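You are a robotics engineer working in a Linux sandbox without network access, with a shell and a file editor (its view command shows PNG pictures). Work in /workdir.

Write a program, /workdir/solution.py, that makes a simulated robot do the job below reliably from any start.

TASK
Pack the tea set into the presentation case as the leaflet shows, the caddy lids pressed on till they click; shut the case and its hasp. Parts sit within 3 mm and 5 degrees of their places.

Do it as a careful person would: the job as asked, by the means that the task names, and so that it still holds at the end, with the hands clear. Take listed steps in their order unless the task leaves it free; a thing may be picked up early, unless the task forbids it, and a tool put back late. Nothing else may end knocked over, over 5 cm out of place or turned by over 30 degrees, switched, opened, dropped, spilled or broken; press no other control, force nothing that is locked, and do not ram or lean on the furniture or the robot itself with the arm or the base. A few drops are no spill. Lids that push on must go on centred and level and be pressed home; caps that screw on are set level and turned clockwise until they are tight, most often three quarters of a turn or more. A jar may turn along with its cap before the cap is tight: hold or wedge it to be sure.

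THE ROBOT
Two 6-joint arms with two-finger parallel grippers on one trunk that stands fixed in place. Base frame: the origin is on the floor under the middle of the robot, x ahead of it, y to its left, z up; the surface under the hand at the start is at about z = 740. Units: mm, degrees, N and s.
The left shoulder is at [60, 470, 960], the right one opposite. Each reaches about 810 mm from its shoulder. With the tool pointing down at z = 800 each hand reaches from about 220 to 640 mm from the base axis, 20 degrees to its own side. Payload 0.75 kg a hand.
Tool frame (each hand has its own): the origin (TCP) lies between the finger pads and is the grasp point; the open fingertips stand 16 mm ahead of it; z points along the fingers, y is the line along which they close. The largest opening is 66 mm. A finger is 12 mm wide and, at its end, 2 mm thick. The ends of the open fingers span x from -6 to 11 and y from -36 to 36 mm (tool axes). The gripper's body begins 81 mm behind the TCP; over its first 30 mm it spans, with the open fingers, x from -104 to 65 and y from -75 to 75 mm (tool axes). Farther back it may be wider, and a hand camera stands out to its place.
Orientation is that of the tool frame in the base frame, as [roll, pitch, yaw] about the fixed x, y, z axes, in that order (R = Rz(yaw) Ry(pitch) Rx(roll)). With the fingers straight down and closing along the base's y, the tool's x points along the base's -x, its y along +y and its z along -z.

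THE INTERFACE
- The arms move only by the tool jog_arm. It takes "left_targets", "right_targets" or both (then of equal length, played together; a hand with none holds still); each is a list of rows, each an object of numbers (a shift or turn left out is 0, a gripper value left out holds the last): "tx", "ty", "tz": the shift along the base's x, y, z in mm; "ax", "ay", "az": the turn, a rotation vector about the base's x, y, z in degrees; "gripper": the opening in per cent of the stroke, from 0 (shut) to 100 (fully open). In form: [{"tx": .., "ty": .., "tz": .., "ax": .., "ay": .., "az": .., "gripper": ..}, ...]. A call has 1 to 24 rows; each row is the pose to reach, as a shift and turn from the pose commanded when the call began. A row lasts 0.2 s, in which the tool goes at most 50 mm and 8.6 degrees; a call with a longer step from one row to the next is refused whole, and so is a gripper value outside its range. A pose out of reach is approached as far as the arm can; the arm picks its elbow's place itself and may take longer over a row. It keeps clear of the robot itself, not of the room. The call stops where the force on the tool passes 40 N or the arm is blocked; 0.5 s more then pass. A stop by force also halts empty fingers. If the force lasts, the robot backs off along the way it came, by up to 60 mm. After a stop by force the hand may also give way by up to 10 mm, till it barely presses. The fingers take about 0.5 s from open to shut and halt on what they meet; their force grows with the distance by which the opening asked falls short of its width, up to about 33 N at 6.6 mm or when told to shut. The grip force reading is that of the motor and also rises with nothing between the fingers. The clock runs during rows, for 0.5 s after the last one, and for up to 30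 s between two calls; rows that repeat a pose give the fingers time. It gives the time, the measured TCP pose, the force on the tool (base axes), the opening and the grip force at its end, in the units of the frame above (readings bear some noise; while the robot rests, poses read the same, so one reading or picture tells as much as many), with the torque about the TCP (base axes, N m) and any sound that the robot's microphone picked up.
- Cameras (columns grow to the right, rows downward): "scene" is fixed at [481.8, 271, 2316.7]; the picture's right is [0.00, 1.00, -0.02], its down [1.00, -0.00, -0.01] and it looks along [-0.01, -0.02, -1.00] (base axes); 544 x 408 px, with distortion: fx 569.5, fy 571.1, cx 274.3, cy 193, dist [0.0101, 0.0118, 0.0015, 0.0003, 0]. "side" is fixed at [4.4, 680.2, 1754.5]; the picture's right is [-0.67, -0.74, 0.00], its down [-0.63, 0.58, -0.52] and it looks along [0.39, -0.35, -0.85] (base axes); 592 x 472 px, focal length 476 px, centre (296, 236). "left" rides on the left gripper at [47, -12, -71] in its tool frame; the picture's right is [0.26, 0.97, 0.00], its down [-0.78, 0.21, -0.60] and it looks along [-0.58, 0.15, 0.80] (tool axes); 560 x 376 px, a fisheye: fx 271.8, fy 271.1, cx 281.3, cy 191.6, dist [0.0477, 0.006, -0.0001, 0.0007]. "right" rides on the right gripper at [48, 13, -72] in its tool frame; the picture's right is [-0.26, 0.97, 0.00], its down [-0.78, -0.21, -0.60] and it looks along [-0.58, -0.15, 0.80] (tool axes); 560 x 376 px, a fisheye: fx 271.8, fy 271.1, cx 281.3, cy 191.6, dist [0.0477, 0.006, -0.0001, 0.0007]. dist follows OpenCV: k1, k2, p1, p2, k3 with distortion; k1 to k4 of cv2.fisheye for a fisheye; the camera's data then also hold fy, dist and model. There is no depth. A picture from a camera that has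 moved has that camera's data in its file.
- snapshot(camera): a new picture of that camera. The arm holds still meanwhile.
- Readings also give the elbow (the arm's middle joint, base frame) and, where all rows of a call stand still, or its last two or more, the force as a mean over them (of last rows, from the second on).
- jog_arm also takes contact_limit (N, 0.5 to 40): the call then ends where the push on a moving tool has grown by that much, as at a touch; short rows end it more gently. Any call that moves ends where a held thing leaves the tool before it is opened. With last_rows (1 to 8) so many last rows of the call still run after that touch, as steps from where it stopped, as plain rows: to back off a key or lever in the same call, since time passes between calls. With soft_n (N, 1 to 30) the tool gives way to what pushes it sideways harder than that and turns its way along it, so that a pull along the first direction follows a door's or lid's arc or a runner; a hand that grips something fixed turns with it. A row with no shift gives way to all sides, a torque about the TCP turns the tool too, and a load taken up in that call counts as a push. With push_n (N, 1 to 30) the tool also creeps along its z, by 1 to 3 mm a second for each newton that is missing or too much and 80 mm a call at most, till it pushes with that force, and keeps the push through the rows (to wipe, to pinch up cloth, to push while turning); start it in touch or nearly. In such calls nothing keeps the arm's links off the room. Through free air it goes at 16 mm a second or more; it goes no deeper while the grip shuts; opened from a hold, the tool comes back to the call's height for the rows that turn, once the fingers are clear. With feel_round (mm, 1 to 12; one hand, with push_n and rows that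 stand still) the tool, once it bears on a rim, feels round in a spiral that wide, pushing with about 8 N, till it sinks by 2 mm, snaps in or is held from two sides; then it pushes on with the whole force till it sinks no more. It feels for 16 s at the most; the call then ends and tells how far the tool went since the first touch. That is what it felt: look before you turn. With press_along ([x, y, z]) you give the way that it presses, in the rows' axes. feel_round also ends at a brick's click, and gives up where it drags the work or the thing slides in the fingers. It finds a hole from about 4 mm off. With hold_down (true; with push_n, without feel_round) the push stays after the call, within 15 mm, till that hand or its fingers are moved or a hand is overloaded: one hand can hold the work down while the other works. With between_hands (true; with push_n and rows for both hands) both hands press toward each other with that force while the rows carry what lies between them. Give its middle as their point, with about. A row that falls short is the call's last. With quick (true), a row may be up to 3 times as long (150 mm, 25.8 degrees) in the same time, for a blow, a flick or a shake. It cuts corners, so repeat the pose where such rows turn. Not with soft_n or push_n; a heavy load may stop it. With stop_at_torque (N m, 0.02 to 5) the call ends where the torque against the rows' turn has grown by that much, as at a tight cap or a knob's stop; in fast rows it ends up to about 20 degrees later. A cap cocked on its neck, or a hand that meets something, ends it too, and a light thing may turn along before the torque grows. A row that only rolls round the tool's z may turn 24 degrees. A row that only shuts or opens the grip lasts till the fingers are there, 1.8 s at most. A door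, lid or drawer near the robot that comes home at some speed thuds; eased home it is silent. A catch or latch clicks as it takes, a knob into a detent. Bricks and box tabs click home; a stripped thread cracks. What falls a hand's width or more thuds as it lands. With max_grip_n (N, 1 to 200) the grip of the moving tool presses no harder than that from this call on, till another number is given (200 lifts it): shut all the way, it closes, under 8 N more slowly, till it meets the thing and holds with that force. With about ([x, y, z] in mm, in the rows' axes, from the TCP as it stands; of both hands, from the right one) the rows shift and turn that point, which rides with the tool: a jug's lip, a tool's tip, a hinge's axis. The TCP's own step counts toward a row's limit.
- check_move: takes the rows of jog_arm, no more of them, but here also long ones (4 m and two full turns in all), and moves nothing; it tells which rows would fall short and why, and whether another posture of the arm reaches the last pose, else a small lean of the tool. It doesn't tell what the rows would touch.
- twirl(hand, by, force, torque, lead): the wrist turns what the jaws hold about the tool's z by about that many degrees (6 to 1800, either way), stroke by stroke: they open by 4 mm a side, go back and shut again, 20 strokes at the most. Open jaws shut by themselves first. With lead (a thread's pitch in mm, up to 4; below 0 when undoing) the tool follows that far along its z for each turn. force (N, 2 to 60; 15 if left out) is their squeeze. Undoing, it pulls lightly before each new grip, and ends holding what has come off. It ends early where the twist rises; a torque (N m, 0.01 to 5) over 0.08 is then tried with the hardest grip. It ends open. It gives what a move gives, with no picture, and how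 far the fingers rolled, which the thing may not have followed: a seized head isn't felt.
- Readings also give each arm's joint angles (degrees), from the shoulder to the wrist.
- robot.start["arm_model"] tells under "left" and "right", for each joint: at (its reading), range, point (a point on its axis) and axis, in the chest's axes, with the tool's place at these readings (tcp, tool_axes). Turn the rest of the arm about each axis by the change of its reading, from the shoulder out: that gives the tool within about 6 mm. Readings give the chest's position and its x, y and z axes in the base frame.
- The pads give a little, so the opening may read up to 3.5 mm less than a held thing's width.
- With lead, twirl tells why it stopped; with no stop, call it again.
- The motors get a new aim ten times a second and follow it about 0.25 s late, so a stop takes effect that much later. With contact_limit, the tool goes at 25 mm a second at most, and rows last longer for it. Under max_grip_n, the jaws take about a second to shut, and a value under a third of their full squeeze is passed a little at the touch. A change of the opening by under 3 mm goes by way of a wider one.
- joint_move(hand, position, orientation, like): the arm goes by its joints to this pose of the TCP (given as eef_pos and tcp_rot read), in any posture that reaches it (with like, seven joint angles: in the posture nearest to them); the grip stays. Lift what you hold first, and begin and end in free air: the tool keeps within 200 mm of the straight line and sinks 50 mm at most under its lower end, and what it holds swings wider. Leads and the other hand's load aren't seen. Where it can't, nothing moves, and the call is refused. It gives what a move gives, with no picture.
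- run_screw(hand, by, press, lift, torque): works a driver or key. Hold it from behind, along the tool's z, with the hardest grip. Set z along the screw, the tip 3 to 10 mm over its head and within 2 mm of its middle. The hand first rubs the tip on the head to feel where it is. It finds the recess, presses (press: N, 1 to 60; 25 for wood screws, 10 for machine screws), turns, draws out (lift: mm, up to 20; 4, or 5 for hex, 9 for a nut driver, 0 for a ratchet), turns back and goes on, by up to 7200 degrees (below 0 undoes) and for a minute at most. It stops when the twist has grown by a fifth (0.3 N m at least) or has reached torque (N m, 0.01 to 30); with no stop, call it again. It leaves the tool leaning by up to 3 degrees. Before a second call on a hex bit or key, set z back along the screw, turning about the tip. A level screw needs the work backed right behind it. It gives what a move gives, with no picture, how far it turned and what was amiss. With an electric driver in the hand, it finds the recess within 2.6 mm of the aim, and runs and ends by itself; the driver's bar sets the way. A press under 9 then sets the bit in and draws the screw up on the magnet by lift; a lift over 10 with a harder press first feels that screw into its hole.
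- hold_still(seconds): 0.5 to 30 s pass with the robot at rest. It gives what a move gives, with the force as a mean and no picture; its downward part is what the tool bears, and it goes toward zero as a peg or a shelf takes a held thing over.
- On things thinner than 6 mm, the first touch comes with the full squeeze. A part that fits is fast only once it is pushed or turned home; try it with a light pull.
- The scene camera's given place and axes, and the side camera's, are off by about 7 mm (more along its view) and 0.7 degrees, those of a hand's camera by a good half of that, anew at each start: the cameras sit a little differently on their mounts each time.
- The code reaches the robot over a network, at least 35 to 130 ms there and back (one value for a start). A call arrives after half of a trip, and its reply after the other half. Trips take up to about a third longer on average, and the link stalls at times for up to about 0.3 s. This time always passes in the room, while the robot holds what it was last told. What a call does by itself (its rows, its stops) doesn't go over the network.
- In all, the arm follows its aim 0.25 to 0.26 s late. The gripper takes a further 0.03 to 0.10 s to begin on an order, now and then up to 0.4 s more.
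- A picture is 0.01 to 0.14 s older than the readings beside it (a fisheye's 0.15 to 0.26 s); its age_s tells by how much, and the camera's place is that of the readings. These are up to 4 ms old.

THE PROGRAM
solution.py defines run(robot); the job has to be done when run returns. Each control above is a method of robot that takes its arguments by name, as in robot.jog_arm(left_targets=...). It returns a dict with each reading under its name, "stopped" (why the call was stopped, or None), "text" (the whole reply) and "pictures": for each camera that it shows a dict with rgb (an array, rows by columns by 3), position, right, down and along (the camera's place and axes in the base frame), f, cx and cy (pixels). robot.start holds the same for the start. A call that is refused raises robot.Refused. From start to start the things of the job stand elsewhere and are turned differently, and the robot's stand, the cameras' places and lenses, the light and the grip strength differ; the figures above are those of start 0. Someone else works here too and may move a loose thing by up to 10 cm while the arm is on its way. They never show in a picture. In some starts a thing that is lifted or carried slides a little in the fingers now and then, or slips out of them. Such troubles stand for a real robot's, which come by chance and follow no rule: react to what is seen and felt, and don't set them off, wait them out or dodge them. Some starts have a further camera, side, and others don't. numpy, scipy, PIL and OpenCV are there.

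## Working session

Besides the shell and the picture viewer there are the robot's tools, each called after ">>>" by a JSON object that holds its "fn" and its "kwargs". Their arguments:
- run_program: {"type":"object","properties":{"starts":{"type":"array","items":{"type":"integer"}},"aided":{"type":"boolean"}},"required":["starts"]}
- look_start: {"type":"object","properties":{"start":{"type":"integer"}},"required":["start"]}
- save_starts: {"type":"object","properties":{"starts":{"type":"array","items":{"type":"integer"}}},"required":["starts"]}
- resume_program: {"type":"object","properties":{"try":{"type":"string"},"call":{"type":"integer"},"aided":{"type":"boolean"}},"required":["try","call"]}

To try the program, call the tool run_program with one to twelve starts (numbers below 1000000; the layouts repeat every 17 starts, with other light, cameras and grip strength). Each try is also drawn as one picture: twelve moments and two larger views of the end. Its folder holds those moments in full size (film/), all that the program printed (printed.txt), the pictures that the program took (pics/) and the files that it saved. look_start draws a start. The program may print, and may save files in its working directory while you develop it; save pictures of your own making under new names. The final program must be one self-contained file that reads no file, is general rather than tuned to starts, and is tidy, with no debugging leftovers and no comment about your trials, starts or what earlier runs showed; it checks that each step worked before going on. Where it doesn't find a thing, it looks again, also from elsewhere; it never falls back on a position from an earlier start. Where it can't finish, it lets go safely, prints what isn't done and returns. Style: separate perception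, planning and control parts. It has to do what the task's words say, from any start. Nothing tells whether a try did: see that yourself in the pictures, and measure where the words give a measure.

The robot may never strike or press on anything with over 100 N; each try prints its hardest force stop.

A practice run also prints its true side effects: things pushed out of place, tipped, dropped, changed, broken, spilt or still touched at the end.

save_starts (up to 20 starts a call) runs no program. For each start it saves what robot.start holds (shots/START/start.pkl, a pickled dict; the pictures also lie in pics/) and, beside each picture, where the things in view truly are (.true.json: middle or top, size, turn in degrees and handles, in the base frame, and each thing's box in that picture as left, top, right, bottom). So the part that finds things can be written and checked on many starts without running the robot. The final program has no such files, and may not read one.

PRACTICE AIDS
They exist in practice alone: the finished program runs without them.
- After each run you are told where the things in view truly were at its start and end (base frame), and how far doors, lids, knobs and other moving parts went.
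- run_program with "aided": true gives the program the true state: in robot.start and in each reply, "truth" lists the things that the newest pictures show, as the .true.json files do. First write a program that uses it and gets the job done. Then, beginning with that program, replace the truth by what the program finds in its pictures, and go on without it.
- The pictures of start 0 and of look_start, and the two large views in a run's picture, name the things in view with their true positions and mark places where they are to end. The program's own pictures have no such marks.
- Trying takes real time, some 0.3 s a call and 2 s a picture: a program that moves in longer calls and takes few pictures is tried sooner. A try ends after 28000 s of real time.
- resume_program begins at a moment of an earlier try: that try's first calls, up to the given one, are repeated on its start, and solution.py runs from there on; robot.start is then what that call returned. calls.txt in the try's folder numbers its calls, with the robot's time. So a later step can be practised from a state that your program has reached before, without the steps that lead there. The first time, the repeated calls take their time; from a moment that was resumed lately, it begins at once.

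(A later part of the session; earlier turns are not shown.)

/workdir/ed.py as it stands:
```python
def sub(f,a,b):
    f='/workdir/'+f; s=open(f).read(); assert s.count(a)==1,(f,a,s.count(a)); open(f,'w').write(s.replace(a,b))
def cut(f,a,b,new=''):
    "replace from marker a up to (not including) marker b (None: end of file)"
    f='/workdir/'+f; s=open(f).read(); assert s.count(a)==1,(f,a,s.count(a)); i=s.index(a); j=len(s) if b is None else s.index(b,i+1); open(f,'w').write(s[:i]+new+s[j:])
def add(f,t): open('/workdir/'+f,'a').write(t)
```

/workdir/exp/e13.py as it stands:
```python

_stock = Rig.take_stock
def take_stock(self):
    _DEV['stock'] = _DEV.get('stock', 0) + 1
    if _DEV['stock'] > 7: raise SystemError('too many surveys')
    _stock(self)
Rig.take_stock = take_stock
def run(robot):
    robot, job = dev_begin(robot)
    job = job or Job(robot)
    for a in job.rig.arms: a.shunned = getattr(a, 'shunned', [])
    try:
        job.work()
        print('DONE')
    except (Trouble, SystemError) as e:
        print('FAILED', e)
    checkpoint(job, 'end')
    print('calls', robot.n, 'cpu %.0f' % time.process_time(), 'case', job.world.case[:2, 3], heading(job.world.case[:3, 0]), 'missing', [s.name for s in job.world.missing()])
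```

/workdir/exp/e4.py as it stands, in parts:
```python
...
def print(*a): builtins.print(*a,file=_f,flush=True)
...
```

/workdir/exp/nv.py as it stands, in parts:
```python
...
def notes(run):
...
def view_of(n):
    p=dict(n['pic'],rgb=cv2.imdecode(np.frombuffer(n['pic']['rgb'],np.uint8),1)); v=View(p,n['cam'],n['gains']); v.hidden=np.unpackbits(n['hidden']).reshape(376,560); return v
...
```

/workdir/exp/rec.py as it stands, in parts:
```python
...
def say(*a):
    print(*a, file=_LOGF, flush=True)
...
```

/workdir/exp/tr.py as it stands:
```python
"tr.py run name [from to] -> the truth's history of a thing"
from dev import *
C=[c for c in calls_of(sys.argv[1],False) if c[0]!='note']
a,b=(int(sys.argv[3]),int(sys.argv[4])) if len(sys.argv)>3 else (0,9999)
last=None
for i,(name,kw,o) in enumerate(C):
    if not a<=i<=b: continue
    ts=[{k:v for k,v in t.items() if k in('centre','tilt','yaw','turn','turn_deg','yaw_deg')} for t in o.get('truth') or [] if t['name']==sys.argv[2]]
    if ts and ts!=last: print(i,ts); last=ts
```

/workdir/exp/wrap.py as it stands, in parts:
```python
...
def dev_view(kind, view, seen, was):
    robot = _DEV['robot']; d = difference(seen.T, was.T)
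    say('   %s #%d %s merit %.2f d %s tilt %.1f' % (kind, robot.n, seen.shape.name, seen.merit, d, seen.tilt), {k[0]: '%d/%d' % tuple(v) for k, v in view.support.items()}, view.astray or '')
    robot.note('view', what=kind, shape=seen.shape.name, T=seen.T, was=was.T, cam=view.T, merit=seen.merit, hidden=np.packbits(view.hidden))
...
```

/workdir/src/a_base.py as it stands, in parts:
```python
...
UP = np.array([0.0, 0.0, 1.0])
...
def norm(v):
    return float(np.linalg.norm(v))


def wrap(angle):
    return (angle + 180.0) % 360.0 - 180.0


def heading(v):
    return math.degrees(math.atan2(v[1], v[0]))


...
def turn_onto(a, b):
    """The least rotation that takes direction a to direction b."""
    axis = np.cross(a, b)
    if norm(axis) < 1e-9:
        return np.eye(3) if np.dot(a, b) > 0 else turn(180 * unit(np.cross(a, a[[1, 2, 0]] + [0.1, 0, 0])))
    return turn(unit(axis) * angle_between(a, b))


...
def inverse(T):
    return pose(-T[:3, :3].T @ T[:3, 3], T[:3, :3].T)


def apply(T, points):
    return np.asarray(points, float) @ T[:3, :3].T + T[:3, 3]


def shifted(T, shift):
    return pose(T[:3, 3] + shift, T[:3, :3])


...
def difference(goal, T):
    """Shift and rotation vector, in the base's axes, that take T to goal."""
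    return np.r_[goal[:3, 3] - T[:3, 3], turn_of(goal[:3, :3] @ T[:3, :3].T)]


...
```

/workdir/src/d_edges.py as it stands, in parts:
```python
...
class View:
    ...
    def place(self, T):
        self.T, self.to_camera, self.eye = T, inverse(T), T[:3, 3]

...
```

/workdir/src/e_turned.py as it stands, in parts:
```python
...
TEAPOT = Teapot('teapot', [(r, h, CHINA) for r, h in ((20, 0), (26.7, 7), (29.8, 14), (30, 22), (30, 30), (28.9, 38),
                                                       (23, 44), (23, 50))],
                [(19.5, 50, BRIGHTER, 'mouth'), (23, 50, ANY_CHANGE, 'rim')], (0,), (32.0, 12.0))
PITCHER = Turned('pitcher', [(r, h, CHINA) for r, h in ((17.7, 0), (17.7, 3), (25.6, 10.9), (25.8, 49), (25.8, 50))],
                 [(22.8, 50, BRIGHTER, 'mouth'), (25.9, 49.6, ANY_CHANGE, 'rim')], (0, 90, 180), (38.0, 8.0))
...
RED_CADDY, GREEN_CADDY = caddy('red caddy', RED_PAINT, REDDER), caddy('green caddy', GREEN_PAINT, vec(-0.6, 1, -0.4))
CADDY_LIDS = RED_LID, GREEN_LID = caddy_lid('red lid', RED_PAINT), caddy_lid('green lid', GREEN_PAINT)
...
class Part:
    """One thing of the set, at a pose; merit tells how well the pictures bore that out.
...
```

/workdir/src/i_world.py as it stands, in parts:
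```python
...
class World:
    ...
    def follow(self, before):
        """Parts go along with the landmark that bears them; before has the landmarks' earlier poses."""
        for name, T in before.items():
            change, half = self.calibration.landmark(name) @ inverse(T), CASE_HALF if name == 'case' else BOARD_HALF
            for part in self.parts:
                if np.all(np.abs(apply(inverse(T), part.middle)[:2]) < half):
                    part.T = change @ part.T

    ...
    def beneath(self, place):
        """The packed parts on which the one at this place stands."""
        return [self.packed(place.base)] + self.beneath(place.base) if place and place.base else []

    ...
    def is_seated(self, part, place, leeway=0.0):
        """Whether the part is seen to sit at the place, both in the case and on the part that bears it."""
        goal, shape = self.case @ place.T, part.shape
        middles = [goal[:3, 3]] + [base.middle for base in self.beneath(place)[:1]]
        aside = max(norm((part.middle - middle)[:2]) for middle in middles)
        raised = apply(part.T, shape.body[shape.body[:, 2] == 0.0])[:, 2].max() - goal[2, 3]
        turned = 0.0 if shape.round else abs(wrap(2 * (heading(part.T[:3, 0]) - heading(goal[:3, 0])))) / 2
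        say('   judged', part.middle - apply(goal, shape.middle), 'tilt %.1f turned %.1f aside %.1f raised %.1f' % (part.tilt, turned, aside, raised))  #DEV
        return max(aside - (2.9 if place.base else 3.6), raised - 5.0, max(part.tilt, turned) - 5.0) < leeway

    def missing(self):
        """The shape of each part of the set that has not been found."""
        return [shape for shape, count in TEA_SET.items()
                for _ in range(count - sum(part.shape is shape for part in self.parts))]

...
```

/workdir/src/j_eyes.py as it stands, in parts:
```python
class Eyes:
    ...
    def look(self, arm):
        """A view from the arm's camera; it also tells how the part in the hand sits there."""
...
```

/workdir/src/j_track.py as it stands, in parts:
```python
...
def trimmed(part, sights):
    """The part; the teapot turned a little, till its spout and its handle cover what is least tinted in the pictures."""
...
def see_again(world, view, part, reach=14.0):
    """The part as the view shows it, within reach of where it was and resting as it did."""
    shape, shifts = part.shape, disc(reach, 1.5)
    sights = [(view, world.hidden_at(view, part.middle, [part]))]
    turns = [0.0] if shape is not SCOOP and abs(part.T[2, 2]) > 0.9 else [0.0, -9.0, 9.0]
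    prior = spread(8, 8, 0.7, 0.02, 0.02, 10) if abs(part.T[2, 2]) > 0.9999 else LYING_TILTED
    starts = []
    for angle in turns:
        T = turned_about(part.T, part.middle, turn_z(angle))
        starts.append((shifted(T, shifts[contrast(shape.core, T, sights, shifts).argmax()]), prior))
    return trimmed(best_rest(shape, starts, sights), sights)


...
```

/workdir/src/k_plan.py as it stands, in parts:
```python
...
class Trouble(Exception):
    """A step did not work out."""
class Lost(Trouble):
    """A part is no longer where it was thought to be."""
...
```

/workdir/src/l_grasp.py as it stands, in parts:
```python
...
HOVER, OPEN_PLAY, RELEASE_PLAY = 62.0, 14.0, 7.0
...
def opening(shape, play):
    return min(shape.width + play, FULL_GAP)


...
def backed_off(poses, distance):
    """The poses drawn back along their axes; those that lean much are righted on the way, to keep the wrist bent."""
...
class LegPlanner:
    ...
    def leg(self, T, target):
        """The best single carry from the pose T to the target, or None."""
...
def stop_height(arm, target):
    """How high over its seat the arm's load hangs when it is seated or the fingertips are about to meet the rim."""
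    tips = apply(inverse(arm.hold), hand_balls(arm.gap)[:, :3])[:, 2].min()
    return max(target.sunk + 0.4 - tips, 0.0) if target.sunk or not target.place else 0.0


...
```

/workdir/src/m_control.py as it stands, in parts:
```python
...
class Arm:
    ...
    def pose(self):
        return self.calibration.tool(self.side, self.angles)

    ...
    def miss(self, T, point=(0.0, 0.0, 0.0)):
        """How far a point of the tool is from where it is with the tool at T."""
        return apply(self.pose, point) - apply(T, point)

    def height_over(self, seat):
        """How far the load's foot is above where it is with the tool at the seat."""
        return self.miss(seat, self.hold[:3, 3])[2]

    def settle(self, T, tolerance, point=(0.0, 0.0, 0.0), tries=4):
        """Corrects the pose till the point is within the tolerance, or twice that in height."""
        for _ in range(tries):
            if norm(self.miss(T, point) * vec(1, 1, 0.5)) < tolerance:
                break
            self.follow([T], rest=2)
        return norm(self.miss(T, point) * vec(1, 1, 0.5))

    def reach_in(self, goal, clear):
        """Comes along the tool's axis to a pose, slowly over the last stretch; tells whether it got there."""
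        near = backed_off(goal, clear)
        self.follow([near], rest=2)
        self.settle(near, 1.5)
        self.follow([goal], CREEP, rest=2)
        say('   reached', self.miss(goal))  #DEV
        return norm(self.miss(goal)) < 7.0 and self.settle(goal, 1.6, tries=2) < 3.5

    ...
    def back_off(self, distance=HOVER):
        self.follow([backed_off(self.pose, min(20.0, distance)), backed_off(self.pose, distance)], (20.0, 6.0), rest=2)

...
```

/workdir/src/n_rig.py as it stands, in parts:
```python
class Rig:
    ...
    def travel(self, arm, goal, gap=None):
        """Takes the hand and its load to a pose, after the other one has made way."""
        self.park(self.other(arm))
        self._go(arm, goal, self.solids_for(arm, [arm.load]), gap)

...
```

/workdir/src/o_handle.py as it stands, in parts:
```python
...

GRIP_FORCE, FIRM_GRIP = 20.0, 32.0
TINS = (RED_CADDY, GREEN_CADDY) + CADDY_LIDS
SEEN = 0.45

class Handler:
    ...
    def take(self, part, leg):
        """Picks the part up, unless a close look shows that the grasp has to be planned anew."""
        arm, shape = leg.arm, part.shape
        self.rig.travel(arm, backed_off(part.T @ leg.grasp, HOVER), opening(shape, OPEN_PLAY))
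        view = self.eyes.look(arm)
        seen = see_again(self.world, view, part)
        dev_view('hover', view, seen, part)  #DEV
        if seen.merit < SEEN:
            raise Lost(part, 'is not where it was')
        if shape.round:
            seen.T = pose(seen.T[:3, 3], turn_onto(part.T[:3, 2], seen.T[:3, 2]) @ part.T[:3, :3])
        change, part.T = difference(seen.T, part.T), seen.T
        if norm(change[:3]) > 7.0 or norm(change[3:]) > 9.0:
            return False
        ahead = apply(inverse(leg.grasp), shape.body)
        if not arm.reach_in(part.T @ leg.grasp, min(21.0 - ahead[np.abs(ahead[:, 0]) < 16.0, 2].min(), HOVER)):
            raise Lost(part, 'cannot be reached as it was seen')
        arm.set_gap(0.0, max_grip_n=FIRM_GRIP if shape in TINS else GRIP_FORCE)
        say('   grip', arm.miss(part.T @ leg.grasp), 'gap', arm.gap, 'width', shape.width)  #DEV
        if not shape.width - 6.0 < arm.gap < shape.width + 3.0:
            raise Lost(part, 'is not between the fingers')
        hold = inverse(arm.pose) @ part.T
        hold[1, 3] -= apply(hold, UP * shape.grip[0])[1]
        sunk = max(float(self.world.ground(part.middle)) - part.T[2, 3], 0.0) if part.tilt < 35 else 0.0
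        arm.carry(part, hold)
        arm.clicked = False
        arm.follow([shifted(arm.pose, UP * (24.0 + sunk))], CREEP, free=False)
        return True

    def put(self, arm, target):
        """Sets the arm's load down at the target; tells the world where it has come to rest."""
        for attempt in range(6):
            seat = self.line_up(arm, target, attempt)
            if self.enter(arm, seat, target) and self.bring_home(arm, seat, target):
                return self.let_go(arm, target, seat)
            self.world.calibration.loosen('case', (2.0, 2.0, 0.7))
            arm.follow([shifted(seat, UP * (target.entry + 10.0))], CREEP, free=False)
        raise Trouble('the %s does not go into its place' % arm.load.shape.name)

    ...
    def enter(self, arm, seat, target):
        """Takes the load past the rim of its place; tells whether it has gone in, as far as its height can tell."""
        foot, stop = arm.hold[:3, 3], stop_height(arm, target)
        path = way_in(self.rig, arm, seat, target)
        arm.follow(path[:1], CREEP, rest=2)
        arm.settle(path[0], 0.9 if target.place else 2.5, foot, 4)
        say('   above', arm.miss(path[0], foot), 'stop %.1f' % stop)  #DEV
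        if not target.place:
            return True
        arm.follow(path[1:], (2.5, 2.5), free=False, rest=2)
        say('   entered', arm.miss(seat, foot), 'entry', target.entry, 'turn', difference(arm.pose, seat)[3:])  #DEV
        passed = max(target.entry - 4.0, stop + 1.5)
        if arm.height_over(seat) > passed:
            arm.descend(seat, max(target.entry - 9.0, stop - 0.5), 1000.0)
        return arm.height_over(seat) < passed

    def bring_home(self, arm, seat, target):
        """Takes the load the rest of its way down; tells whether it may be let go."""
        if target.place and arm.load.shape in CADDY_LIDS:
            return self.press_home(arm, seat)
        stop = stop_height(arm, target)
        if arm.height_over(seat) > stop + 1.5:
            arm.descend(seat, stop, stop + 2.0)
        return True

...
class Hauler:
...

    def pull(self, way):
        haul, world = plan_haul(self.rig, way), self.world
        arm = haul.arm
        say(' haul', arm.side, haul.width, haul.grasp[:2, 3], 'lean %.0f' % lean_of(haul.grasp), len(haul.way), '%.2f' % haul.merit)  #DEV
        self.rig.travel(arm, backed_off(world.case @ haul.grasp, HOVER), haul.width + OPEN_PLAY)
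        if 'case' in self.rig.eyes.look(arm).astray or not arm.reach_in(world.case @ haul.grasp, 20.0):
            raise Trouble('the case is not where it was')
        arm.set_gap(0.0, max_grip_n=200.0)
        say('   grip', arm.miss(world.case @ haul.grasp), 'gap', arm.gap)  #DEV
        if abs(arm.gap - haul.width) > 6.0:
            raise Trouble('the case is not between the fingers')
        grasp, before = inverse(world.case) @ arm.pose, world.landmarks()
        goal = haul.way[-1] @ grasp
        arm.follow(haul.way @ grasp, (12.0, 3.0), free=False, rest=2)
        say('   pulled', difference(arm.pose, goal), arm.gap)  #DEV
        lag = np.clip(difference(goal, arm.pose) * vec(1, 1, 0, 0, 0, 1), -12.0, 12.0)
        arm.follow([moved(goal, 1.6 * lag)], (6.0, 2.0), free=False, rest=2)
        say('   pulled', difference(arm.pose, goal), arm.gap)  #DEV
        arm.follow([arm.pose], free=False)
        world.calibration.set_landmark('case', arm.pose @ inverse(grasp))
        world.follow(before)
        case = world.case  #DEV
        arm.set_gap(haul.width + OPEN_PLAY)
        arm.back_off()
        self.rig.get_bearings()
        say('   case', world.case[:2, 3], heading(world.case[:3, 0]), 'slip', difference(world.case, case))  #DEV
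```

View /workdir/v/b.png

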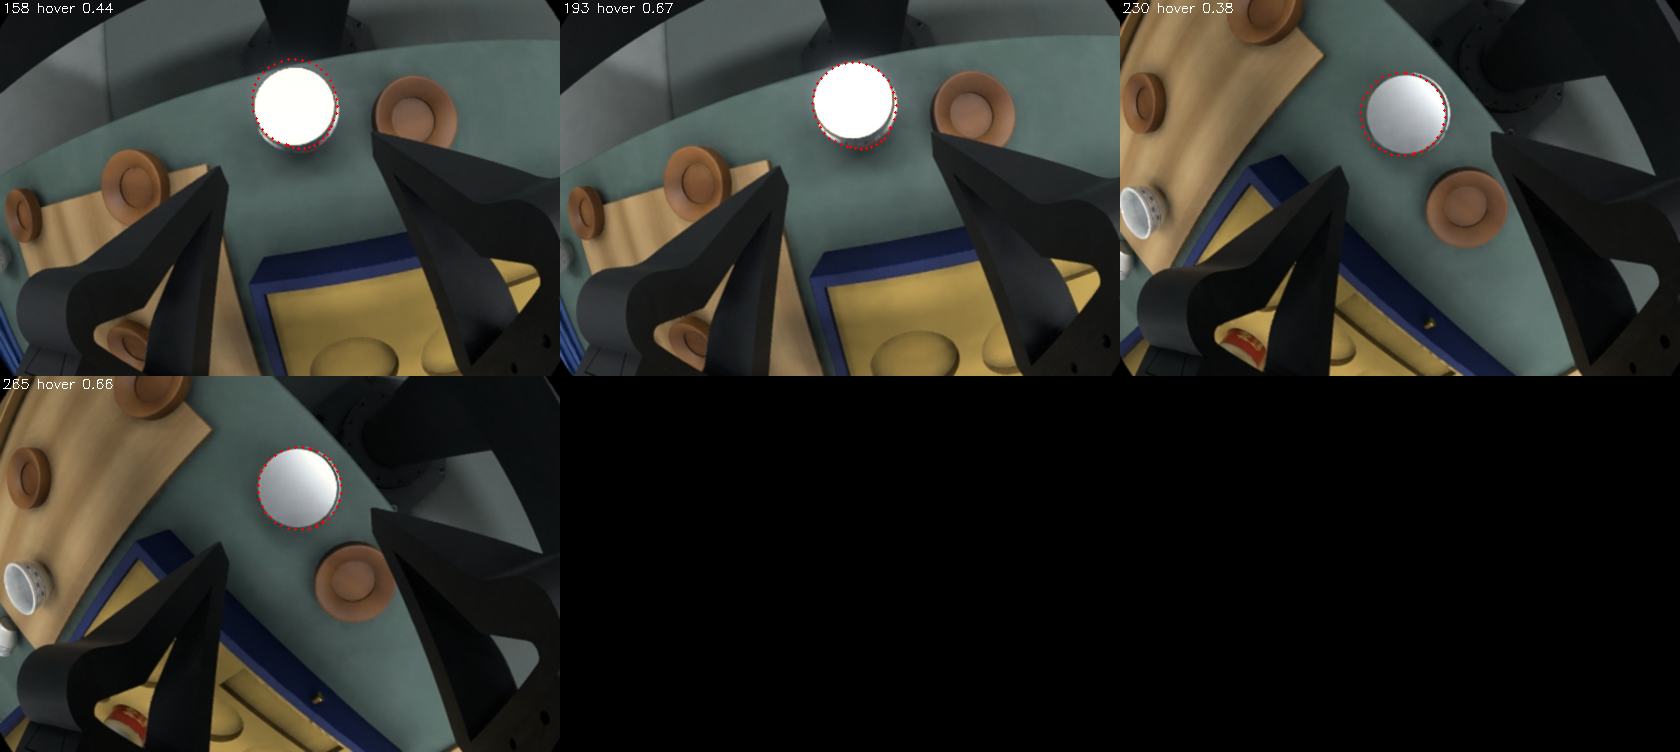

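```bash
cd /workdir && cat > /tmp/e.py <<'EOF'
from ed import *
cut('src/o_handle.py', '''        arm, shape = leg.arm, part.shape
        self.rig.travel(arm, backed_off(part.T @ leg.grasp, HOVER)''', '''            raise Lost(part, 'cannot be reached''', '''        arm, shape = leg.arm, part.shape
        ahead = apply(inverse(leg.grasp), shape.body)
        clear = min(21.0 - ahead[np.abs(ahead[:, 0]) < 16.0, 2].min(), HOVER)
        self.rig.travel(arm, backed_off(part.T @ leg.grasp, HOVER), opening(shape, OPEN_PLAY))
        if not self.is_in_place(arm, part):
            return False
        arm.follow([backed_off(part.T @ leg.grasp, clear)], rest=2)
        if not self.is_in_place(arm, part):
            arm.back_off(HOVER - clear)
            return False
        if not arm.reach_in(part.T @ leg.grasp, clear):
''')
sub('src/o_handle.py', '''    def put(self, arm, target):''', '''    def is_in_place(self, arm, part):
        """Looks at the part, and tells whether it is near enough to where it was for its grasp to stay good."""
        shape, view = part.shape, self.eyes.look(arm)
        seen = see_again(self.world, view, part)
        dev_view('hover', view, seen, part)  #DEV
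        if seen.merit < SEEN:
            raise Lost(part, 'is not where it was')
        if shape.round:
            seen.T = pose(seen.T[:3, 3], turn_onto(part.T[:3, 2], seen.T[:3, 2]) @ part.T[:3, :3])
        change, part.T = difference(seen.T, part.T), seen.T
        return norm(change[:3]) < 7.0 and norm(change[3:]) < 9.0

    def put(self, arm, target):''')
sub('src/o_handle.py', '''        if 'case' in self.rig.eyes.look(arm).astray or not arm.reach_in(world.case @ haul.grasp, 20.0):
            raise Trouble('the case is not where it was')
''', '''        self.check_case(arm)
        arm.follow([backed_off(world.case @ haul.grasp, 20.0)], rest=2)
        self.check_case(arm)
        if not arm.reach_in(world.case @ haul.grasp, 20.0):
            raise Trouble('the case cannot be reached as it was seen')
''')
sub('src/o_handle.py', '''    def pull(self, way):''', '''    def check_case(self, arm):
        if 'case' in self.rig.eyes.look(arm).astray:
            raise Trouble('the case is not where it was')

    def pull(self, way):''')
sub('src/m_control.py', '''        """Comes along the tool's axis to a pose, slowly over the last stretch; tells whether it got there."""
        near = backed_off(goal, clear)
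        self.follow([near], rest=2)
        self.settle(near, 1.5)
''', '''        """Lines up so far clear of a pose and creeps to it along the tool's axis; tells whether it got there."""
        self.settle(backed_off(goal, clear), 1.5)
''')
sub('src/j_track.py', '''    starts = []
    for angle in turns:''', '''    starts = [(part.T, prior)]
    for angle in turns:''')
sub('src/o_handle.py', "GRIP_FORCE, FIRM_GRIP = 20.0, 32.0\nTINS = (RED_CADDY, GREEN_CADDY) + CADDY_LIDS\n",
 "LIGHT_GRIP, FIRM_GRIP = 12.0, 32.0\nGRIP_FORCES = {TEAPOT: 20.0, PITCHER: 20.0, **dict.fromkeys((RED_CADDY, GREEN_CADDY) + CADDY_LIDS, FIRM_GRIP)}\n")
sub('src/o_handle.py', "max_grip_n=FIRM_GRIP if shape in TINS else GRIP_FORCE", "max_grip_n=GRIP_FORCES.get(shape, LIGHT_GRIP)")
sub('src/o_handle.py', '''        stop = stop_height(arm, target)
        if arm.height_over(seat) > stop + 1.5:
''', '''        foot, stop = arm.hold[:3, 3], stop_height(arm, target)
        if target.place and target.place.base and norm(arm.miss(seat, foot)[:2]) > 1.2:
            arm.settle(shifted(seat, UP * (stop + 3.0)), 0.9, foot, 2)
            say('   centred', arm.miss(seat, foot))  #DEV
        if arm.height_over(seat) > stop + 1.5:
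''')
cut('src/i_world.py', '''        middles = [goal[:3, 3]] + [base''', '''    def missing(self)''', '''        aside = norm((part.middle - goal[:3, 3])[:2])
        astride = max([0.0] + [norm((part.middle - base.middle)[:2]) for base in self.beneath(place)])
        raised = apply(part.T, shape.body[shape.body[:, 2] == 0.0])[:, 2].max() - goal[2, 3]
        turned = 0.0 if shape.round else abs(wrap(2 * (heading(part.T[:3, 0]) - heading(goal[:3, 0])))) / 2
        say('   judged', part.middle - apply(goal, shape.middle), 'tilt %.1f turned %.1f aside %.1f raised %.1f astride %.1f' % (part.tilt, turned, aside, raised, astride))  #DEV
        return max(aside - (2.2 if place.base else 3.6), astride - 3.2, raised - 5.0, part.tilt - 5.0, turned - 3.5) < leeway

''')
EOF
./py /tmp/e.py; cat exp/mock.py; grep -n "GRIP_FORCE\|TINS" src/*.py exp/mock.py
```

```text
"planning-level dry run: perfect arms, perception stubbed"
import sys,types
from mk import *
import sol
G=vars(sol)
class Mock:
    class Refused(Exception): pass
    def __init__(s,rig,start):
        s.rig=rig; s.start=start; s.n=0; s.t=0; s.snaps=0
        s.T={a.side:a.linkage.tool(a.angles) for a in rig.arms}; s.gap={a.side:66. for a in rig.arms}; s.last=s.reply()
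        for a in rig.arms: a.drive.command=s.T[a.side]; a.robot=s; a.drive.x[:]=0; a.drive.learn=lambda *a:None; a.drive.restart=lambda *a:None
        rig.robot=rig.eyes.robot=s
    def note(s,*a,**k): pass
    def reply(s):
        o=dict(stopped=None,text='',time_s=s.t)
        for k,T in s.T.items(): o.update({k+'_eef_pos':T[:3,3].copy(),k+'_tcp_rot':Rotation.from_matrix(T[:3,:3]).as_euler('xyz',degrees=True),k+'_finger_gap':s.gap[k],k+'_force':[0,0,0],k+'_finger_force':0.})
        s.last=o; return o
    def jog_arm(s,**k):
        s.n+=1
        for side in SIDES:
            rows=k.get(side+'_targets')
            if rows:
                assert len(rows)<=24; s.t+=.2*len(rows)+.5; r=rows[-1]; s.T[side]=moved(s.T[side],np.array([r.get(x,0) for x in ROW_KEYS]))
                if 'gripper' in r:
                    s.gap0=s.gap[side]; s.gap[side]=r['gripper']*.66
                    if r['gripper']==0 and 'max_grip_n' in k:
                        arm=s.rig.arms[side=='right']; p=min(s.rig.world.parts,key=lambda p:norm(p.middle-arm.pose[:3,3]))
                        s.gap[side]=26 if s.rig.world.lid_touched else p.shape.width-1 if k['max_grip_n']<100 else s.gap0-14
        o=s.reply()
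        o['heard']='snap' if s.n%2==0 else None
        return o
    def hold_still(s,**k): return s.reply()
    def snapshot(s,camera):
        s.n+=1; s.snaps+=1; p=dict(s.start['pictures'][camera])
        if camera!='scene':
            C=s.T[camera]@s.rig.calibration.base[camera]; p.update(position=C[:3,3],right=C[:3,0],down=C[:3,1],along=C[:3,2])
        return dict(s.reply(),pictures={camera:p})
DEEP='deep' in sys.argv
def stub(name,f):
    orig=G[name]
    def g(*a,**k):
        if DEEP: orig(*a,**k)
        return f(*a,**k)
    G[name]=g
stub('see_again',lambda w,v,p,*a,**k:Part(p.shape,w.dropped(p.shape,pose(p.T[:3,3],turn_onto(p.T[:3,2],UP)@p.T[:3,:3])) if 1<p.tilt<22 and getattr(p,'touched',0) else p.T,.9))
stub('see_packed',lambda w,v,p,*a,**k:Part(p.shape,p.T,.9))
def _ih(v,tool,shape,hold): return Part(shape,tool@hold,.9)
stub('see_in_hand',_ih)
_carry=Arm.carry
def carry(s,p,h):
    if p: p.touched=1
    _carry(s,p,h)
Arm.carry=carry
def locate(s,v): v.support={}; v.astray=[]; v.anchor=s.world.case
Eyes.locate=locate
VERB='v' in sys.argv
G['say']=lambda *a:print(*a) if VERB or not str(a[0]).startswith('  ') else None
G['dev_trouble']=lambda e:(print('!!',e),isinstance(e,Trouble) or __import__('traceback').print_exc())
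G['dev_view']=G['checkpoint']=G['dev_note']=G['dev_snap']=lambda *a,**k:None
def _hasp(w,v):
    w.looks=getattr(w,'looks',0)+1; return (5,np.zeros(3)) if w.looks<3 else (90,np.zeros(3))
G['see_hasp']=_hasp
def mock_rig(i):
    rig,D=rig_of(i); return rig,Mock(rig,next(calls_of(RUNS[i]))[2])

def stock(s): raise SystemExit('stock wanted: '+str([x.name for x in s.world.missing()]))
Rig.take_stock=stock
def bearings(s):
    for a in s.arms: s.park(a)
Rig.get_bearings=bearings
def mock_job(i):
    rig,m=mock_rig(i); rig.world.unknown=[]; rig.world.lid_touched=rig.world.hasp_shut=False; job=Job.__new__(Job); job.rig=rig; job.world=rig.world; job.handler=Handler(rig); job.inspected=False; return job,m
if __name__=='__main__':
    for i in [int(a) for a in sys.argv[1:] if a.isdigit()]:
        job,m=mock_job(i); t0=time.process_time(); print('=====',i,job.world.case[:2,3],job.world.middle[:2])
        if 'haul' in sys.argv: G['PLACES']=[]
        try: job.work()
        except (Trouble,SystemExit) as e: print('FAILED',e)
        print('calls',m.n,'cpu %.0f'%(time.process_time()-t0),flush=True)
src/o_handle.py:8:GRIP_FORCES = {TEAPOT: 20.0, PITCHER: 20.0, **dict.fromkeys((RED_CADDY, GREEN_CADDY) + CADDY_LIDS, FIRM_GRIP)}
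src/o_handle.py:36:        arm.set_gap(0.0, max_grip_n=GRIP_FORCES.get(shape, LIGHT_GRIP))
```

```bash
cd /workdir && ./build exp/rec.py exp/wrap.py exp/e13.py && cat > /tmp/t.py <<'EOF'
import sys; sys.path.insert(0,'/workdir/exp')
from ty import *
E=[]
for n in D:
    if n['run']<'02': continue
    v=view_of(n); p=trimmed(Part(TEAPOT,n['T']),[(v,v.hidden)]); E.append(wrap(heading(p.T[:3,0])-n['truth']['yaw']))
print(np.round(np.percentile(E,[0,5,50,95,100]),1))
N={n['n']:n for n in notes('031_start10')}
from ck import *
EOF
./py /tmp/t.py; (time ./py exp/mock.py deep 6 2>&1 | tail -4)
```

```text
3488 solution.py
[-3.1 -1.4 -0.2  0.9  1. ]
 leg scoop left risk 0.39 lean 0 tilt 0 final
 lid left lean 50 40
 hasp left lean 42
calls 445 cpu 40
real	0m41.998s
user	0m40.926s
sys	0m0.750s
```

>>> {"fn": "run_program", "kwargs": {"starts": [0,6,8,11,12,14], "aided": true}}

```text
start 0: the program ran to its end; ended at 598 s after 227 calls; force stops 0; side effects: none; picture: runs/034_start0/film.png
truly, at the start (base frame, mm): presentation case middle [495.0, 180.0, 762.0], turned -9.0 degrees; teapot middle [343.0, 543.0, 773.0], turned -90.0 degrees; infuser middle [256.0, 389.0, 757.0], turned 88.0 degrees; teapot lid middle [622.0, 674.0, 752.0], turned -16.0 degrees; pitcher middle [424.0, 557.0, 773.0], turned -70.0 degrees; tea sieve middle [494.0, 405.0, 757.0], turned 65.0 degrees; red caddy middle [580.0, 601.0, 777.0], turned -177.0 degrees; green caddy middle [595.0, 396.0, 777.0], turned -166.0 degrees; bamboo saucer middle [328.0, -13.0, 754.0], turned -47.0 degrees; flowered cup middle [619.0, 2.0, 757.0], turned 177.0 degrees; bamboo saucer middle [395.0, -332.0, 747.0], turned -3.0 degrees; flowered cup middle [570.0, -162.0, 765.0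], turned -88.0 degrees; bamboo saucer middle [430.0, -61.0, 755.0], turned -90.0 degrees; flowered cup middle [401.0, -224.0, 765.0], turned -98.0 degrees; bamboo saucer middle [381.0, -142.0, 755.0], turned -2.0 degrees; flowered cup middle [684.0, -176.0, 757.0], turned -161.0 degrees
truly, at the end (base frame, mm): presentation case middle [453.0, 169.0, 762.0], turned -90.0 degrees; teapot middle [508.0, 258.0, 774.0], turned -90.0 degrees; infuser middle [386.0, 603.0, 764.0], turned 82.0 degrees; teapot lid middle [622.0, 674.0, 752.0], turned -16.0 degrees; pitcher middle [507.0, 157.0, 777.0], turned -165.0 degrees; tea sieve middle [474.0, 464.0, 757.0], turned 2.0 degrees; red caddy middle [582.0, 608.0, 777.0], turned -178.0 degrees; green caddy middle [597.0, 403.0, 777.0], turned -166.0 degrees; bamboo saucer middle [328.0, -13.0, 754.0], turned -47.0 degrees; flowered cup middle [465.0, -177.0, 765.0], turned 90.0 degrees; bamboo saucer middle [395.0, -332.0, 747.0], turned -3.0 degrees; flowered cup middle [570.0, -162.0, 765.0], turned -88.0 degrees; bamboo saucer middle [430.0, -61.0, 755.0], turned -90.0 degrees; flowered cup middle [401.0, -224.0, 765.0], turned -98.0 degrees; bamboo saucer middle [381.0, -142.0, 755.0], turned -2.0 degrees; flowered cup middle [684.0, -176.0, 757.0], turned -161.0 degrees
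packing the teapot: the teapot is not where it was
packing the infuser: the infuser is not seen where it was set down
packing the infuser: no way is found to take the infuser
packing the infuser: no way is found to take the infuser
packing the infuser: no way is found to take the infuser
packing the infuser: no way is found to take the infuser
packing the infuser: no way is found to take the infuser
packing the infuser: no way is found to take the infuser
FAILED too many troubles
calls 227 cpu 243 case [463.6 163.3] -90.67595239762736 missing []

start 6: the program ran to its end; ended at 651 s after 355 calls; force stops 0; side effects: none; picture: runs/034_start6/film.png
truly, at the start (base frame, mm): presentation case middle [566.0, 143.0, 762.0], turned 175.0 degrees; teapot middle [445.0, 588.0, 773.0], turned -163.0 degrees; infuser middle [428.0, 456.0, 764.0], turned -47.0 degrees; teapot lid middle [516.0, 371.0, 760.0], turned 2.0 degrees; pitcher middle [616.0, 382.0, 773.0], turned 14.0 degrees; tea sieve middle [351.0, 479.0, 757.0], turned -91.0 degrees; red caddy middle [447.0, 386.0, 777.0], turned 16.0 degrees; green caddy middle [617.0, 454.0, 777.0], turned -100.0 degrees; bamboo saucer middle [369.0, -102.0, 755.0], turned -6.0 degrees; flowered cup middle [487.0, -137.0, 765.0], turned 10.0 degrees; bamboo saucer middle [360.0, -188.0, 755.0], turned 152.0 degrees; flowered cup middle [374.0, -283.0, 765.0], turned -149.0 degrees; bamboo saucer middle [592.0, -314.0, 755.0], turned 75.0 degrees; flowered cup middle [603.0, -112.0, 765.0], turned 145.0 degrees; bamboo saucer middle [546.0, -230.0, 755.0], turned 107.0 degrees; flowered cup middle [722.0, -200.0, 757.0], turned 136.0 degrees
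truly, at the end (base frame, mm): presentation case middle [482.0, 125.0, 762.0], turned -90.0 degrees; teapot middle [540.0, 210.0, 789.0], turned -147.0 degrees; infuser middle [543.0, 204.0, 798.0], turned 90.0 degrees; teapot lid middle [516.0, 371.0, 760.0], turned 2.0 degrees; pitcher middle [538.0, 113.0, 777.0], turned -38.0 degrees; tea sieve middle [351.0, 479.0, 757.0], turned -91.0 degrees; red caddy middle [447.0, 386.0, 777.0], turned 16.0 degrees; green caddy middle [617.0, 454.0, 777.0], turned -100.0 degrees; bamboo saucer middle [369.0, -102.0, 755.0], turned -6.0 degrees; flowered cup middle [487.0, -137.0, 765.0], turned 10.0 degrees; bamboo saucer middle [360.0, -188.0, 755.0], turned 152.0 degrees; flowered cup middle [374.0, -283.0, 765.0], turned -149.0 degrees; bamboo saucer middle [592.0, -314.0, 755.0], turned 75.0 degrees; flowered cup middle [603.0, -112.0, 765.0], turned 145.0 degrees; bamboo saucer middle [546.0, -230.0, 755.0], turned 107.0 degrees; flowered cup middle [722.0, -200.0, 757.0], turned 136.0 degrees
packing the infuser: the infuser is not seen where it was set down
FAILED too many surveys
calls 355 cpu 92 case [482.7 129.8] -90.01297327437648 missing ['infuser']

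start 8: the program ran to its end; ended at 992 s after 613 calls; force stops 0; side effects: none; picture: runs/034_start8/film.png
truly, at the start (base frame, mm): presentation case middle [482.0, 10.0, 762.0], turned -175.0 degrees; teapot middle [278.0, 377.0, 770.0], turned -99.0 degrees; infuser middle [304.0, 240.0, 764.0], turned -138.0 degrees; teapot lid middle [392.0, 204.0, 757.0], turned -66.0 degrees; pitcher middle [524.0, 514.0, 765.0], turned -174.0 degrees; tea sieve middle [600.0, 273.0, 757.0], turned -17.0 degrees; red caddy middle [397.0, 419.0, 777.0], turned 86.0 degrees; green caddy middle [514.0, 378.0, 777.0], turned 132.0 degrees; bamboo saucer middle [319.0, -221.0, 755.0], turned -170.0 degrees; flowered cup middle [560.0, -418.0, 765.0], turned 81.0 degrees; bamboo saucer middle [341.0, -317.0, 755.0], turned 83.0 degrees; flowered cup middle [569.0, -341.0, 765.0], turned 34.0 degrees; bamboo saucer middle [537.0, -208.0, 755.0], turned 59.0 degrees; flowered cup middle [364.0, -487.0, 757.0], turned 111.0 degrees; bamboo saucer middle [459.0, -369.0, 755.0], turned -15.0 degrees; flowered cup middle [725.0, -252.0, 757.0], turned 93.0 degrees
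truly, at the end (base frame, mm): presentation case middle [471.0, 24.0, 762.0], turned -90.0 degrees; teapot middle [526.0, 114.0, 774.0], turned -86.0 degrees; infuser middle [528.0, 113.0, 785.0], turned 124.0 degrees; teapot lid middle [527.0, 113.0, 808.0], turned -132.0 degrees; pitcher middle [527.0, 13.0, 777.0], turned 97.0 degrees; red caddy middle [528.0, -47.0, 781.0], turned 19.0 degrees; green caddy middle [529.0, -99.0, 781.0], turned 123.0 degrees; bamboo saucer middle [449.0, 61.0, 779.0], turned 140.0 degrees; flowered cup middle [452.0, -10.0, 793.0], turned 131.0 degrees; bamboo saucer middle [450.0, -12.0, 779.0], turned 42.0 degrees; flowered cup middle [449.0, 61.0, 793.0], turned 61.0 degrees; flowered cup middle [450.0, -88.0, 793.0], turned 156.0 degrees; bamboo saucer middle [451.0, -86.0, 779.0], turned 15.0 degrees; red caddy lid middle [528.0, -47.0, 805.0], turned 39.0 degrees; green caddy lid middle [529.0, -99.0, 805.0], turned 120.0 degrees; tea set board middle [458.0, 342.0, 744.0], turned -90.0 degrees
DONE
calls 613 cpu 90 case [477.2  28.4] -89.63620047982506 missing []

start 11: the program ran to its end; ended at 1113 s after 623 calls; force stops 0; side effects: none; picture: runs/034_start11/film.png
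truly, at the start (base frame, mm): presentation case middle [544.0, 66.0, 762.0], turned 179.0 degrees; teapot middle [320.0, 513.0, 773.0], turned -62.0 degrees; infuser middle [319.0, 351.0, 764.0], turned 148.0 degrees; teapot lid middle [432.0, 573.0, 752.0], turned -130.0 degrees; pitcher middle [525.0, 378.0, 773.0], turned 179.0 degrees; tea sieve middle [289.0, 210.0, 749.0], turned -118.0 degrees; red caddy middle [510.0, 276.0, 777.0], turned 47.0 degrees; green caddy middle [613.0, 419.0, 777.0], turned 165.0 degrees; bamboo saucer middle [311.0, 115.0, 747.0], turned -151.0 degrees; flowered cup middle [392.0, -421.0, 757.0], turned 49.0 degrees; bamboo saucer middle [356.0, -304.0, 755.0], turned 166.0 degrees; flowered cup middle [317.0, -11.0, 757.0], turned 18.0 degrees; bamboo saucer middle [422.0, -117.0, 754.0], turned 125.0 degrees; flowered cup middle [685.0, -256.0, 757.0], turned -168.0 degrees; bamboo saucer middle [532.0, -246.0, 755.0], turned -112.0 degrees; flowered cup middle [500.0, -420.0, 757.0], turned 115.0 degrees
truly, at the end (base frame, mm): presentation case middle [469.0, 69.0, 762.0], turned -91.0 degrees; teapot middle [524.0, 158.0, 774.0], turned -91.0 degrees; infuser middle [525.0, 156.0, 785.0], turned 27.0 degrees; teapot lid middle [525.0, 156.0, 808.0], turned 77.0 degrees; pitcher middle [524.0, 55.0, 777.0], turned 153.0 degrees; tea sieve middle [524.0, 54.0, 801.0], turned -56.0 degrees; red caddy middle [523.0, -5.0, 781.0], turned -19.0 degrees; green caddy middle [523.0, -56.0, 781.0], turned 49.0 degrees; bamboo saucer middle [449.0, 181.0, 779.0], turned -140.0 degrees; flowered cup middle [448.0, 33.0, 793.0], turned 148.0 degrees; bamboo saucer middle [447.0, -41.0, 779.0], turned -149.0 degrees; bamboo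 saucer middle [448.0, 107.0, 779.0], turned -78.0 degrees; flowered cup middle [449.0, 108.0, 793.0], turned -128.0 degrees; bamboo saucer middle [446.0, 32.0, 779.0], turned -88.0 degrees; flowered cup middle [447.0, -40.0, 793.0], turned 162.0 degrees; bamboo scoop middle [395.0, 70.0, 782.0], turned -91.0 degrees
turning the case toward the robot: the case is not where it was
DONE
calls 623 cpu 90 case [475.1  69.1] -91.1071076623428 missing []

start 12: the program ran to its end; ended at 1128 s after 700 calls; force stops 0; side effects: none; picture: runs/034_start12/film.png
truly, at the start (base frame, mm): presentation case middle [494.0, -33.0, 762.0], turned 4.0 degrees; teapot middle [345.0, 309.0, 773.0], turned 136.0 degrees; infuser middle [658.0, 482.0, 756.0], turned -71.0 degrees; teapot lid middle [522.0, 179.0, 760.0], turned -13.0 degrees; pitcher middle [376.0, 186.0, 773.0], turned 128.0 degrees; tea sieve middle [477.0, 285.0, 757.0], turned -89.0 degrees; red caddy middle [568.0, 380.0, 777.0], turned 111.0 degrees; green caddy middle [399.0, 453.0, 769.0], turned -172.0 degrees; bamboo saucer middle [357.0, -239.0, 755.0], turned 46.0 degrees; flowered cup middle [650.0, -358.0, 765.0], turned 152.0 degrees; bamboo saucer middle [438.0, -368.0, 755.0], turned 78.0 degrees; flowered cup middle [555.0, -250.0, 765.0], turned 137.0 degrees; bamboo saucer middle [464.0, -243.0, 755.0], turned 50.0 degrees; flowered cup middle [580.0, -474.0, 765.0], turned 89.0 degrees; bamboo saucer middle [668.0, -234.0, 755.0], turned -24.0 degrees; flowered cup middle [438.0, -542.0, 757.0], turned 93.0 degrees
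truly, at the end (base frame, mm): presentation case middle [475.0, -33.0, 762.0], turned -90.0 degrees; teapot middle [531.0, 58.0, 774.0], turned -89.0 degrees; infuser middle [531.0, 55.0, 785.0], turned -115.0 degrees; teapot lid middle [531.0, 56.0, 808.0], turned -127.0 degrees; pitcher middle [531.0, -46.0, 777.0], turned 78.0 degrees; tea sieve middle [530.0, -45.0, 801.0], turned -151.0 degrees; red caddy middle [531.0, -105.0, 781.0], turned 71.0 degrees; green caddy middle [530.0, -159.0, 781.0], turned -173.0 degrees; bamboo saucer middle [455.0, 77.0, 779.0], turned -1.0 degrees; flowered cup middle [456.0, 79.0, 793.0], turned 178.0 degrees; bamboo saucer middle [453.0, -143.0, 779.0], turned 160.0 degrees; flowered cup middle [454.0, 6.0, 793.0], turned 168.0 degrees; bamboo saucer middle [455.0, 5.0, 779.0], turned 71.0 degrees; flowered cup middle [454.0, -71.0, 793.0], turned 135.0 degrees; bamboo saucer middle [453.0, -71.0, 779.0], turned -15.0 degrees; flowered cup middle [453.0, -145.0, 793.0], turned 149.0 degrees
DONE
calls 700 cpu 96 case [477.2 -31.2] -90.26062284076255 missing []

start 14: the program ran to its end; ended at 1068 s after 627 calls; force stops 0; side effects: none; picture: runs/034_start14/film.png
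truly, at the start (base frame, mm): presentation case middle [486.0, -34.0, 762.0], turned -88.0 degrees; teapot middle [296.0, 421.0, 773.0], turned 49.0 degrees; infuser middle [318.0, 242.0, 764.0], turned -132.0 degrees; teapot lid middle [288.0, 86.0, 752.0], turned -108.0 degrees; pitcher middle [437.0, 485.0, 765.0], turned 157.0 degrees; tea sieve middle [466.0, 205.0, 757.0], turned 142.0 degrees; red caddy middle [549.0, 483.0, 769.0], turned -168.0 degrees; green caddy middle [497.0, 354.0, 777.0], turned 160.0 degrees; bamboo saucer middle [327.0, -331.0, 755.0], turned 77.0 degrees; flowered cup middle [343.0, -515.0, 759.0], turned 157.0 degrees; bamboo saucer middle [298.0, -55.0, 747.0], turned 22.0 degrees; flowered cup middle [651.0, -343.0, 759.0], turned 151.0 degrees; bamboo saucer middle [523.0, -337.0, 755.0], turned 1.0 degrees; flowered cup middle [683.0, -260.0, 757.0], turned 97.0 degrees; bamboo saucer middle [474.0, -493.0, 753.0], turned 175.0 degrees; flowered cup middle [417.0, -346.0, 765.0], turned 160.0 degrees
truly, at the end (base frame, mm): presentation case middle [493.0, -33.0, 762.0], turned -88.0 degrees; teapot middle [546.0, 59.0, 774.0], turned -86.0 degrees; infuser middle [545.0, 57.0, 785.0], turned 172.0 degrees; teapot lid middle [544.0, 57.0, 808.0], turned 121.0 degrees; pitcher middle [548.0, -41.0, 777.0], turned 50.0 degrees; tea sieve middle [548.0, -42.0, 801.0], turned 171.0 degrees; red caddy middle [553.0, -103.0, 781.0], turned 132.0 degrees; green caddy middle [554.0, -155.0, 781.0], turned 146.0 degrees; bamboo saucer middle [473.0, -71.0, 779.0], turned 87.0 degrees; flowered cup middle [475.0, -143.0, 793.0], turned 157.0 degrees; bamboo saucer middle [468.0, 76.0, 779.0], turned 37.0 degrees; flowered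 cup middle [472.0, -72.0, 793.0], turned 118.0 degrees; bamboo saucer middle [471.0, 4.0, 779.0], turned 48.0 degrees; flowered cup middle [469.0, 77.0, 793.0], turned 104.0 degrees; bamboo saucer middle [475.0, -144.0, 779.0], turned 150.0 degrees; flowered cup middle [472.0, 5.0, 793.0], turned -168.0 degrees
packing the saucer 1: the saucer cannot be set down as it is held
DONE
calls 627 cpu 97 case [496.4 -32.8] -87.010325606176 missing []
```

```bash
cd /workdir; grep -n "" runs/034_start0/log.txt | sed -n '/packing the teapot/,$p' | cut -c1-190 | head -90; ./py exp/tr.py 034_start0 infuser 100 230
```

```text
38:== checkpoint 95 packing the teapot t 212.6 cpu 43
39: leg teapot left risk 0.48 lean 0 tilt 0 final
40:   hover #97 teapot merit 0.28 d [  9.7 -11.2  -0.3  -0.    0.   62.2] tilt 0.0 {'c': '40/45', 'l': '45/46'} 
41:!! trouble: the teapot is not where it was 
42:   case seen [(82904, 100.0)]
43:  stock [('teapot', np.float64(0.72), array([395., 481., 773.]), 0)] unsure 0 spots 0 missing []
44:== checkpoint 129 packing the teapot t 278.5 cpu 49
45: leg teapot left risk 0.47 lean 0 tilt 0 final
46:   hover #133 teapot merit 0.77 d [-0.   0.4 -0.4  0.   0.  -0.1] tilt 0.0 {'c': '71/75', 'l': '23/46'} 
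47:   hover #135 teapot merit 0.79 d [-0.1  0.4 -0.1 -0.   0.   0.4] tilt 0.0 {'c': '54/57', 'l': '21/38'} 
48:   reached [ 0.4 -0.3 -0.3]
49:   grip [ 0.4 -0.3 -0.7] gap 59.7 width 59.45
50:   put risk 0.22
51:   held #141 teapot merit 0.78 d [ 0.2 -0.   0.1 -0.1 -0.2 -0.8] tilt 0.4 {'c': '172/188', 'l': '0/9', 'r': '13/14'} 
52:   held #143 teapot merit 0.79 d [ 0.   0.1  0.   0.  -0.   0.9] tilt 0.1 {'c': '184/199', 'l': '0/9', 'r': '13/14'} 
53:   above [ 0.7 -1.   0.4] stop 4.3
54:   entered [ 0.9 -1.  24.4] entry 31.0 turn [-0.1 -0.3 -0.1]
55:   lowered [ 0.4 -0.3  5.1] aim 4.3
56:   left #153 teapot merit 0.84 d [-1.1 -0.9 -0.2  0.4  0.7 -0.4] tilt 0.8 {'c': '209/222', 'l': '3/12', 'r': '12/13'} 
57:   judged [-0.8 -1.1 -0.2] tilt 0.8 turned 0.4 aside 1.4 raised 0.1 astride 0.0
58:== checkpoint 153 packing the pitcher t 320.6 cpu 51
59: leg pitcher left risk 0.17 lean 0 tilt 0 final
60:   hover #156 pitcher merit 0.71 d [-0.6 -0.8  0.1  0.  -0.  -7.2] tilt 0.0 {'c': '8/13', 'l': '43/44'} 
61:   hover #158 pitcher merit 0.72 d [-0.1  0.1  0.2  0.   0.  -8.8] tilt 0.0 {'l': '39/40'} 
62:   reached [ 0.5 -0.8  0.1]
63:   grip [-0.2 -0.9 -0.6] gap 50.8 width 51.48451443569554
64:   put risk 0.06
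65:   held #164 pitcher merit 0.89 d [-0.2  1.3  1.4  0.1 -0.  -0. ] tilt 0.4 {'c': '90/99', 'r': '14/16'} 
66:   held #166 pitcher merit 0.88 d [-0.1  0.   0.1  0.   0.1  0. ] tilt 0.6 {'c': '93/102', 'r': '13/15'} 
67:   above [-0.2  0.1  0.7] stop 0.5
68:   entered [-1.1  0.9 19.4] entry 28.0 turn [-0.1  0.2 -0.2]
69:   lowered [-0.9  0.9  1.4] aim 0.5
70:   left #174 pitcher merit 0.86 d [-2.3  1.   1.5  0.1  0.8  0. ] tilt 0.8 {'c': '120/130', 'r': '15/16'} 
71:   judged [-2.   1.   1.5] tilt 0.8 turned 0.0 aside 2.2 raised 1.8 astride 0.0
72:== checkpoint 174 packing the infuser t 354.0 cpu 53
73: leg infuser left risk 0.73 lean 7 tilt 93 [434.7 593.9 765. ]
74:   hover #176 infuser merit 0.61 d [ 0.1  1.   0.3  0.   1.1 -0.4] tilt 91.5 {'c': '30/31', 'l': '17/48'} 
75:   hover #178 infuser merit 0.60 d [-0.   0.2  0.5 -0.   0.1 -0.2] tilt 91.4 {'c': '22/23', 'l': '8/32'} 
76:   reached [-1.3  0.5  0.9]
77:   grip [-2.9  0.5  0.3] gap 43.5 width 45.82608695652174
78:   put risk 0.10
79:   held #183 infuser merit 0.83 d [-1.   0.   1.  -0.1 -0.1 -0.2] tilt 79.8 {'l': '33/34'} 
80:   above [ 0.5 -0.2 -0.3] stop 114.3
81:   call 185 jog_arm {'heard': 'thud'}
82:   left #187 infuser merit 0.33 d [12.9 -4.7 -0.1 -1.1 -2.9  2.8] tilt 83.1 {'c': '8/10', 'l': '75/77'} 
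83:!! trouble: the infuser is not seen where it was set down 
84:   case seen [(75672, 100.0)]
85:  stock [('infuser', np.float64(0.78), array([397., 600., 764.]), 180)] unsure 0 spots 0 missing []
86:== checkpoint 220 packing the infuser t 464.9 cpu 93
87:!! trouble: no way is found to take the infuser 
88:   case seen [(75744, 100.0)]
89:== checkpoint 223 packing the infuser t 502.1 cpu 125
90:!! trouble: no way is found to take the infuser 
91:   case seen [(75704, 100.0)]
92:== checkpoint 224 packing the infuser t 502.1 cpu 148
93:!! trouble: no way is found to take the infuser 
94:   case seen [(75784, 100.0)]
95:== checkpoint 225 packing the infuser t 502.1 cpu 172
96:!! trouble: no way is found to take the infuser 
97:   case seen [(75672, 100.0)]
98:== checkpoint 226 packing the infuser t 502.1 cpu 197
99:!! trouble: no way is found to take the infuser 
100:   case seen [(75768, 100.0)]
101:== checkpoint 227 packing the infuser t 502.1 cpu 221
102:!! trouble: no way is found to take the infuser 
103:== checkpoint 227 end t 502.1 cpu 243
100 [{'centre': [256.0, 389.0, 757.0], 'yaw': 88.0, 'tilt': 91}]
180 [{'centre': [256.0, 390.0, 757.0], 'yaw': 88.0, 'tilt': 91}]
181 [{'centre': [255.0, 390.0, 781.0], 'yaw': 87.0, 'tilt': 91}]
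182 [{'centre': [406.0, 605.0, 786.0], 'yaw': 63.0, 'tilt': 79}]
184 [{'centre': [410.0, 603.0, 879.0], 'yaw': 63.0, 'tilt': 79}]
185 [{'centre': [385.0, 614.0, 771.0], 'yaw': 85.0, 'tilt': 175}]
186 [{'centre': [386.0, 603.0, 764.0], 'yaw': 82.0, 'tilt': 180}]
```

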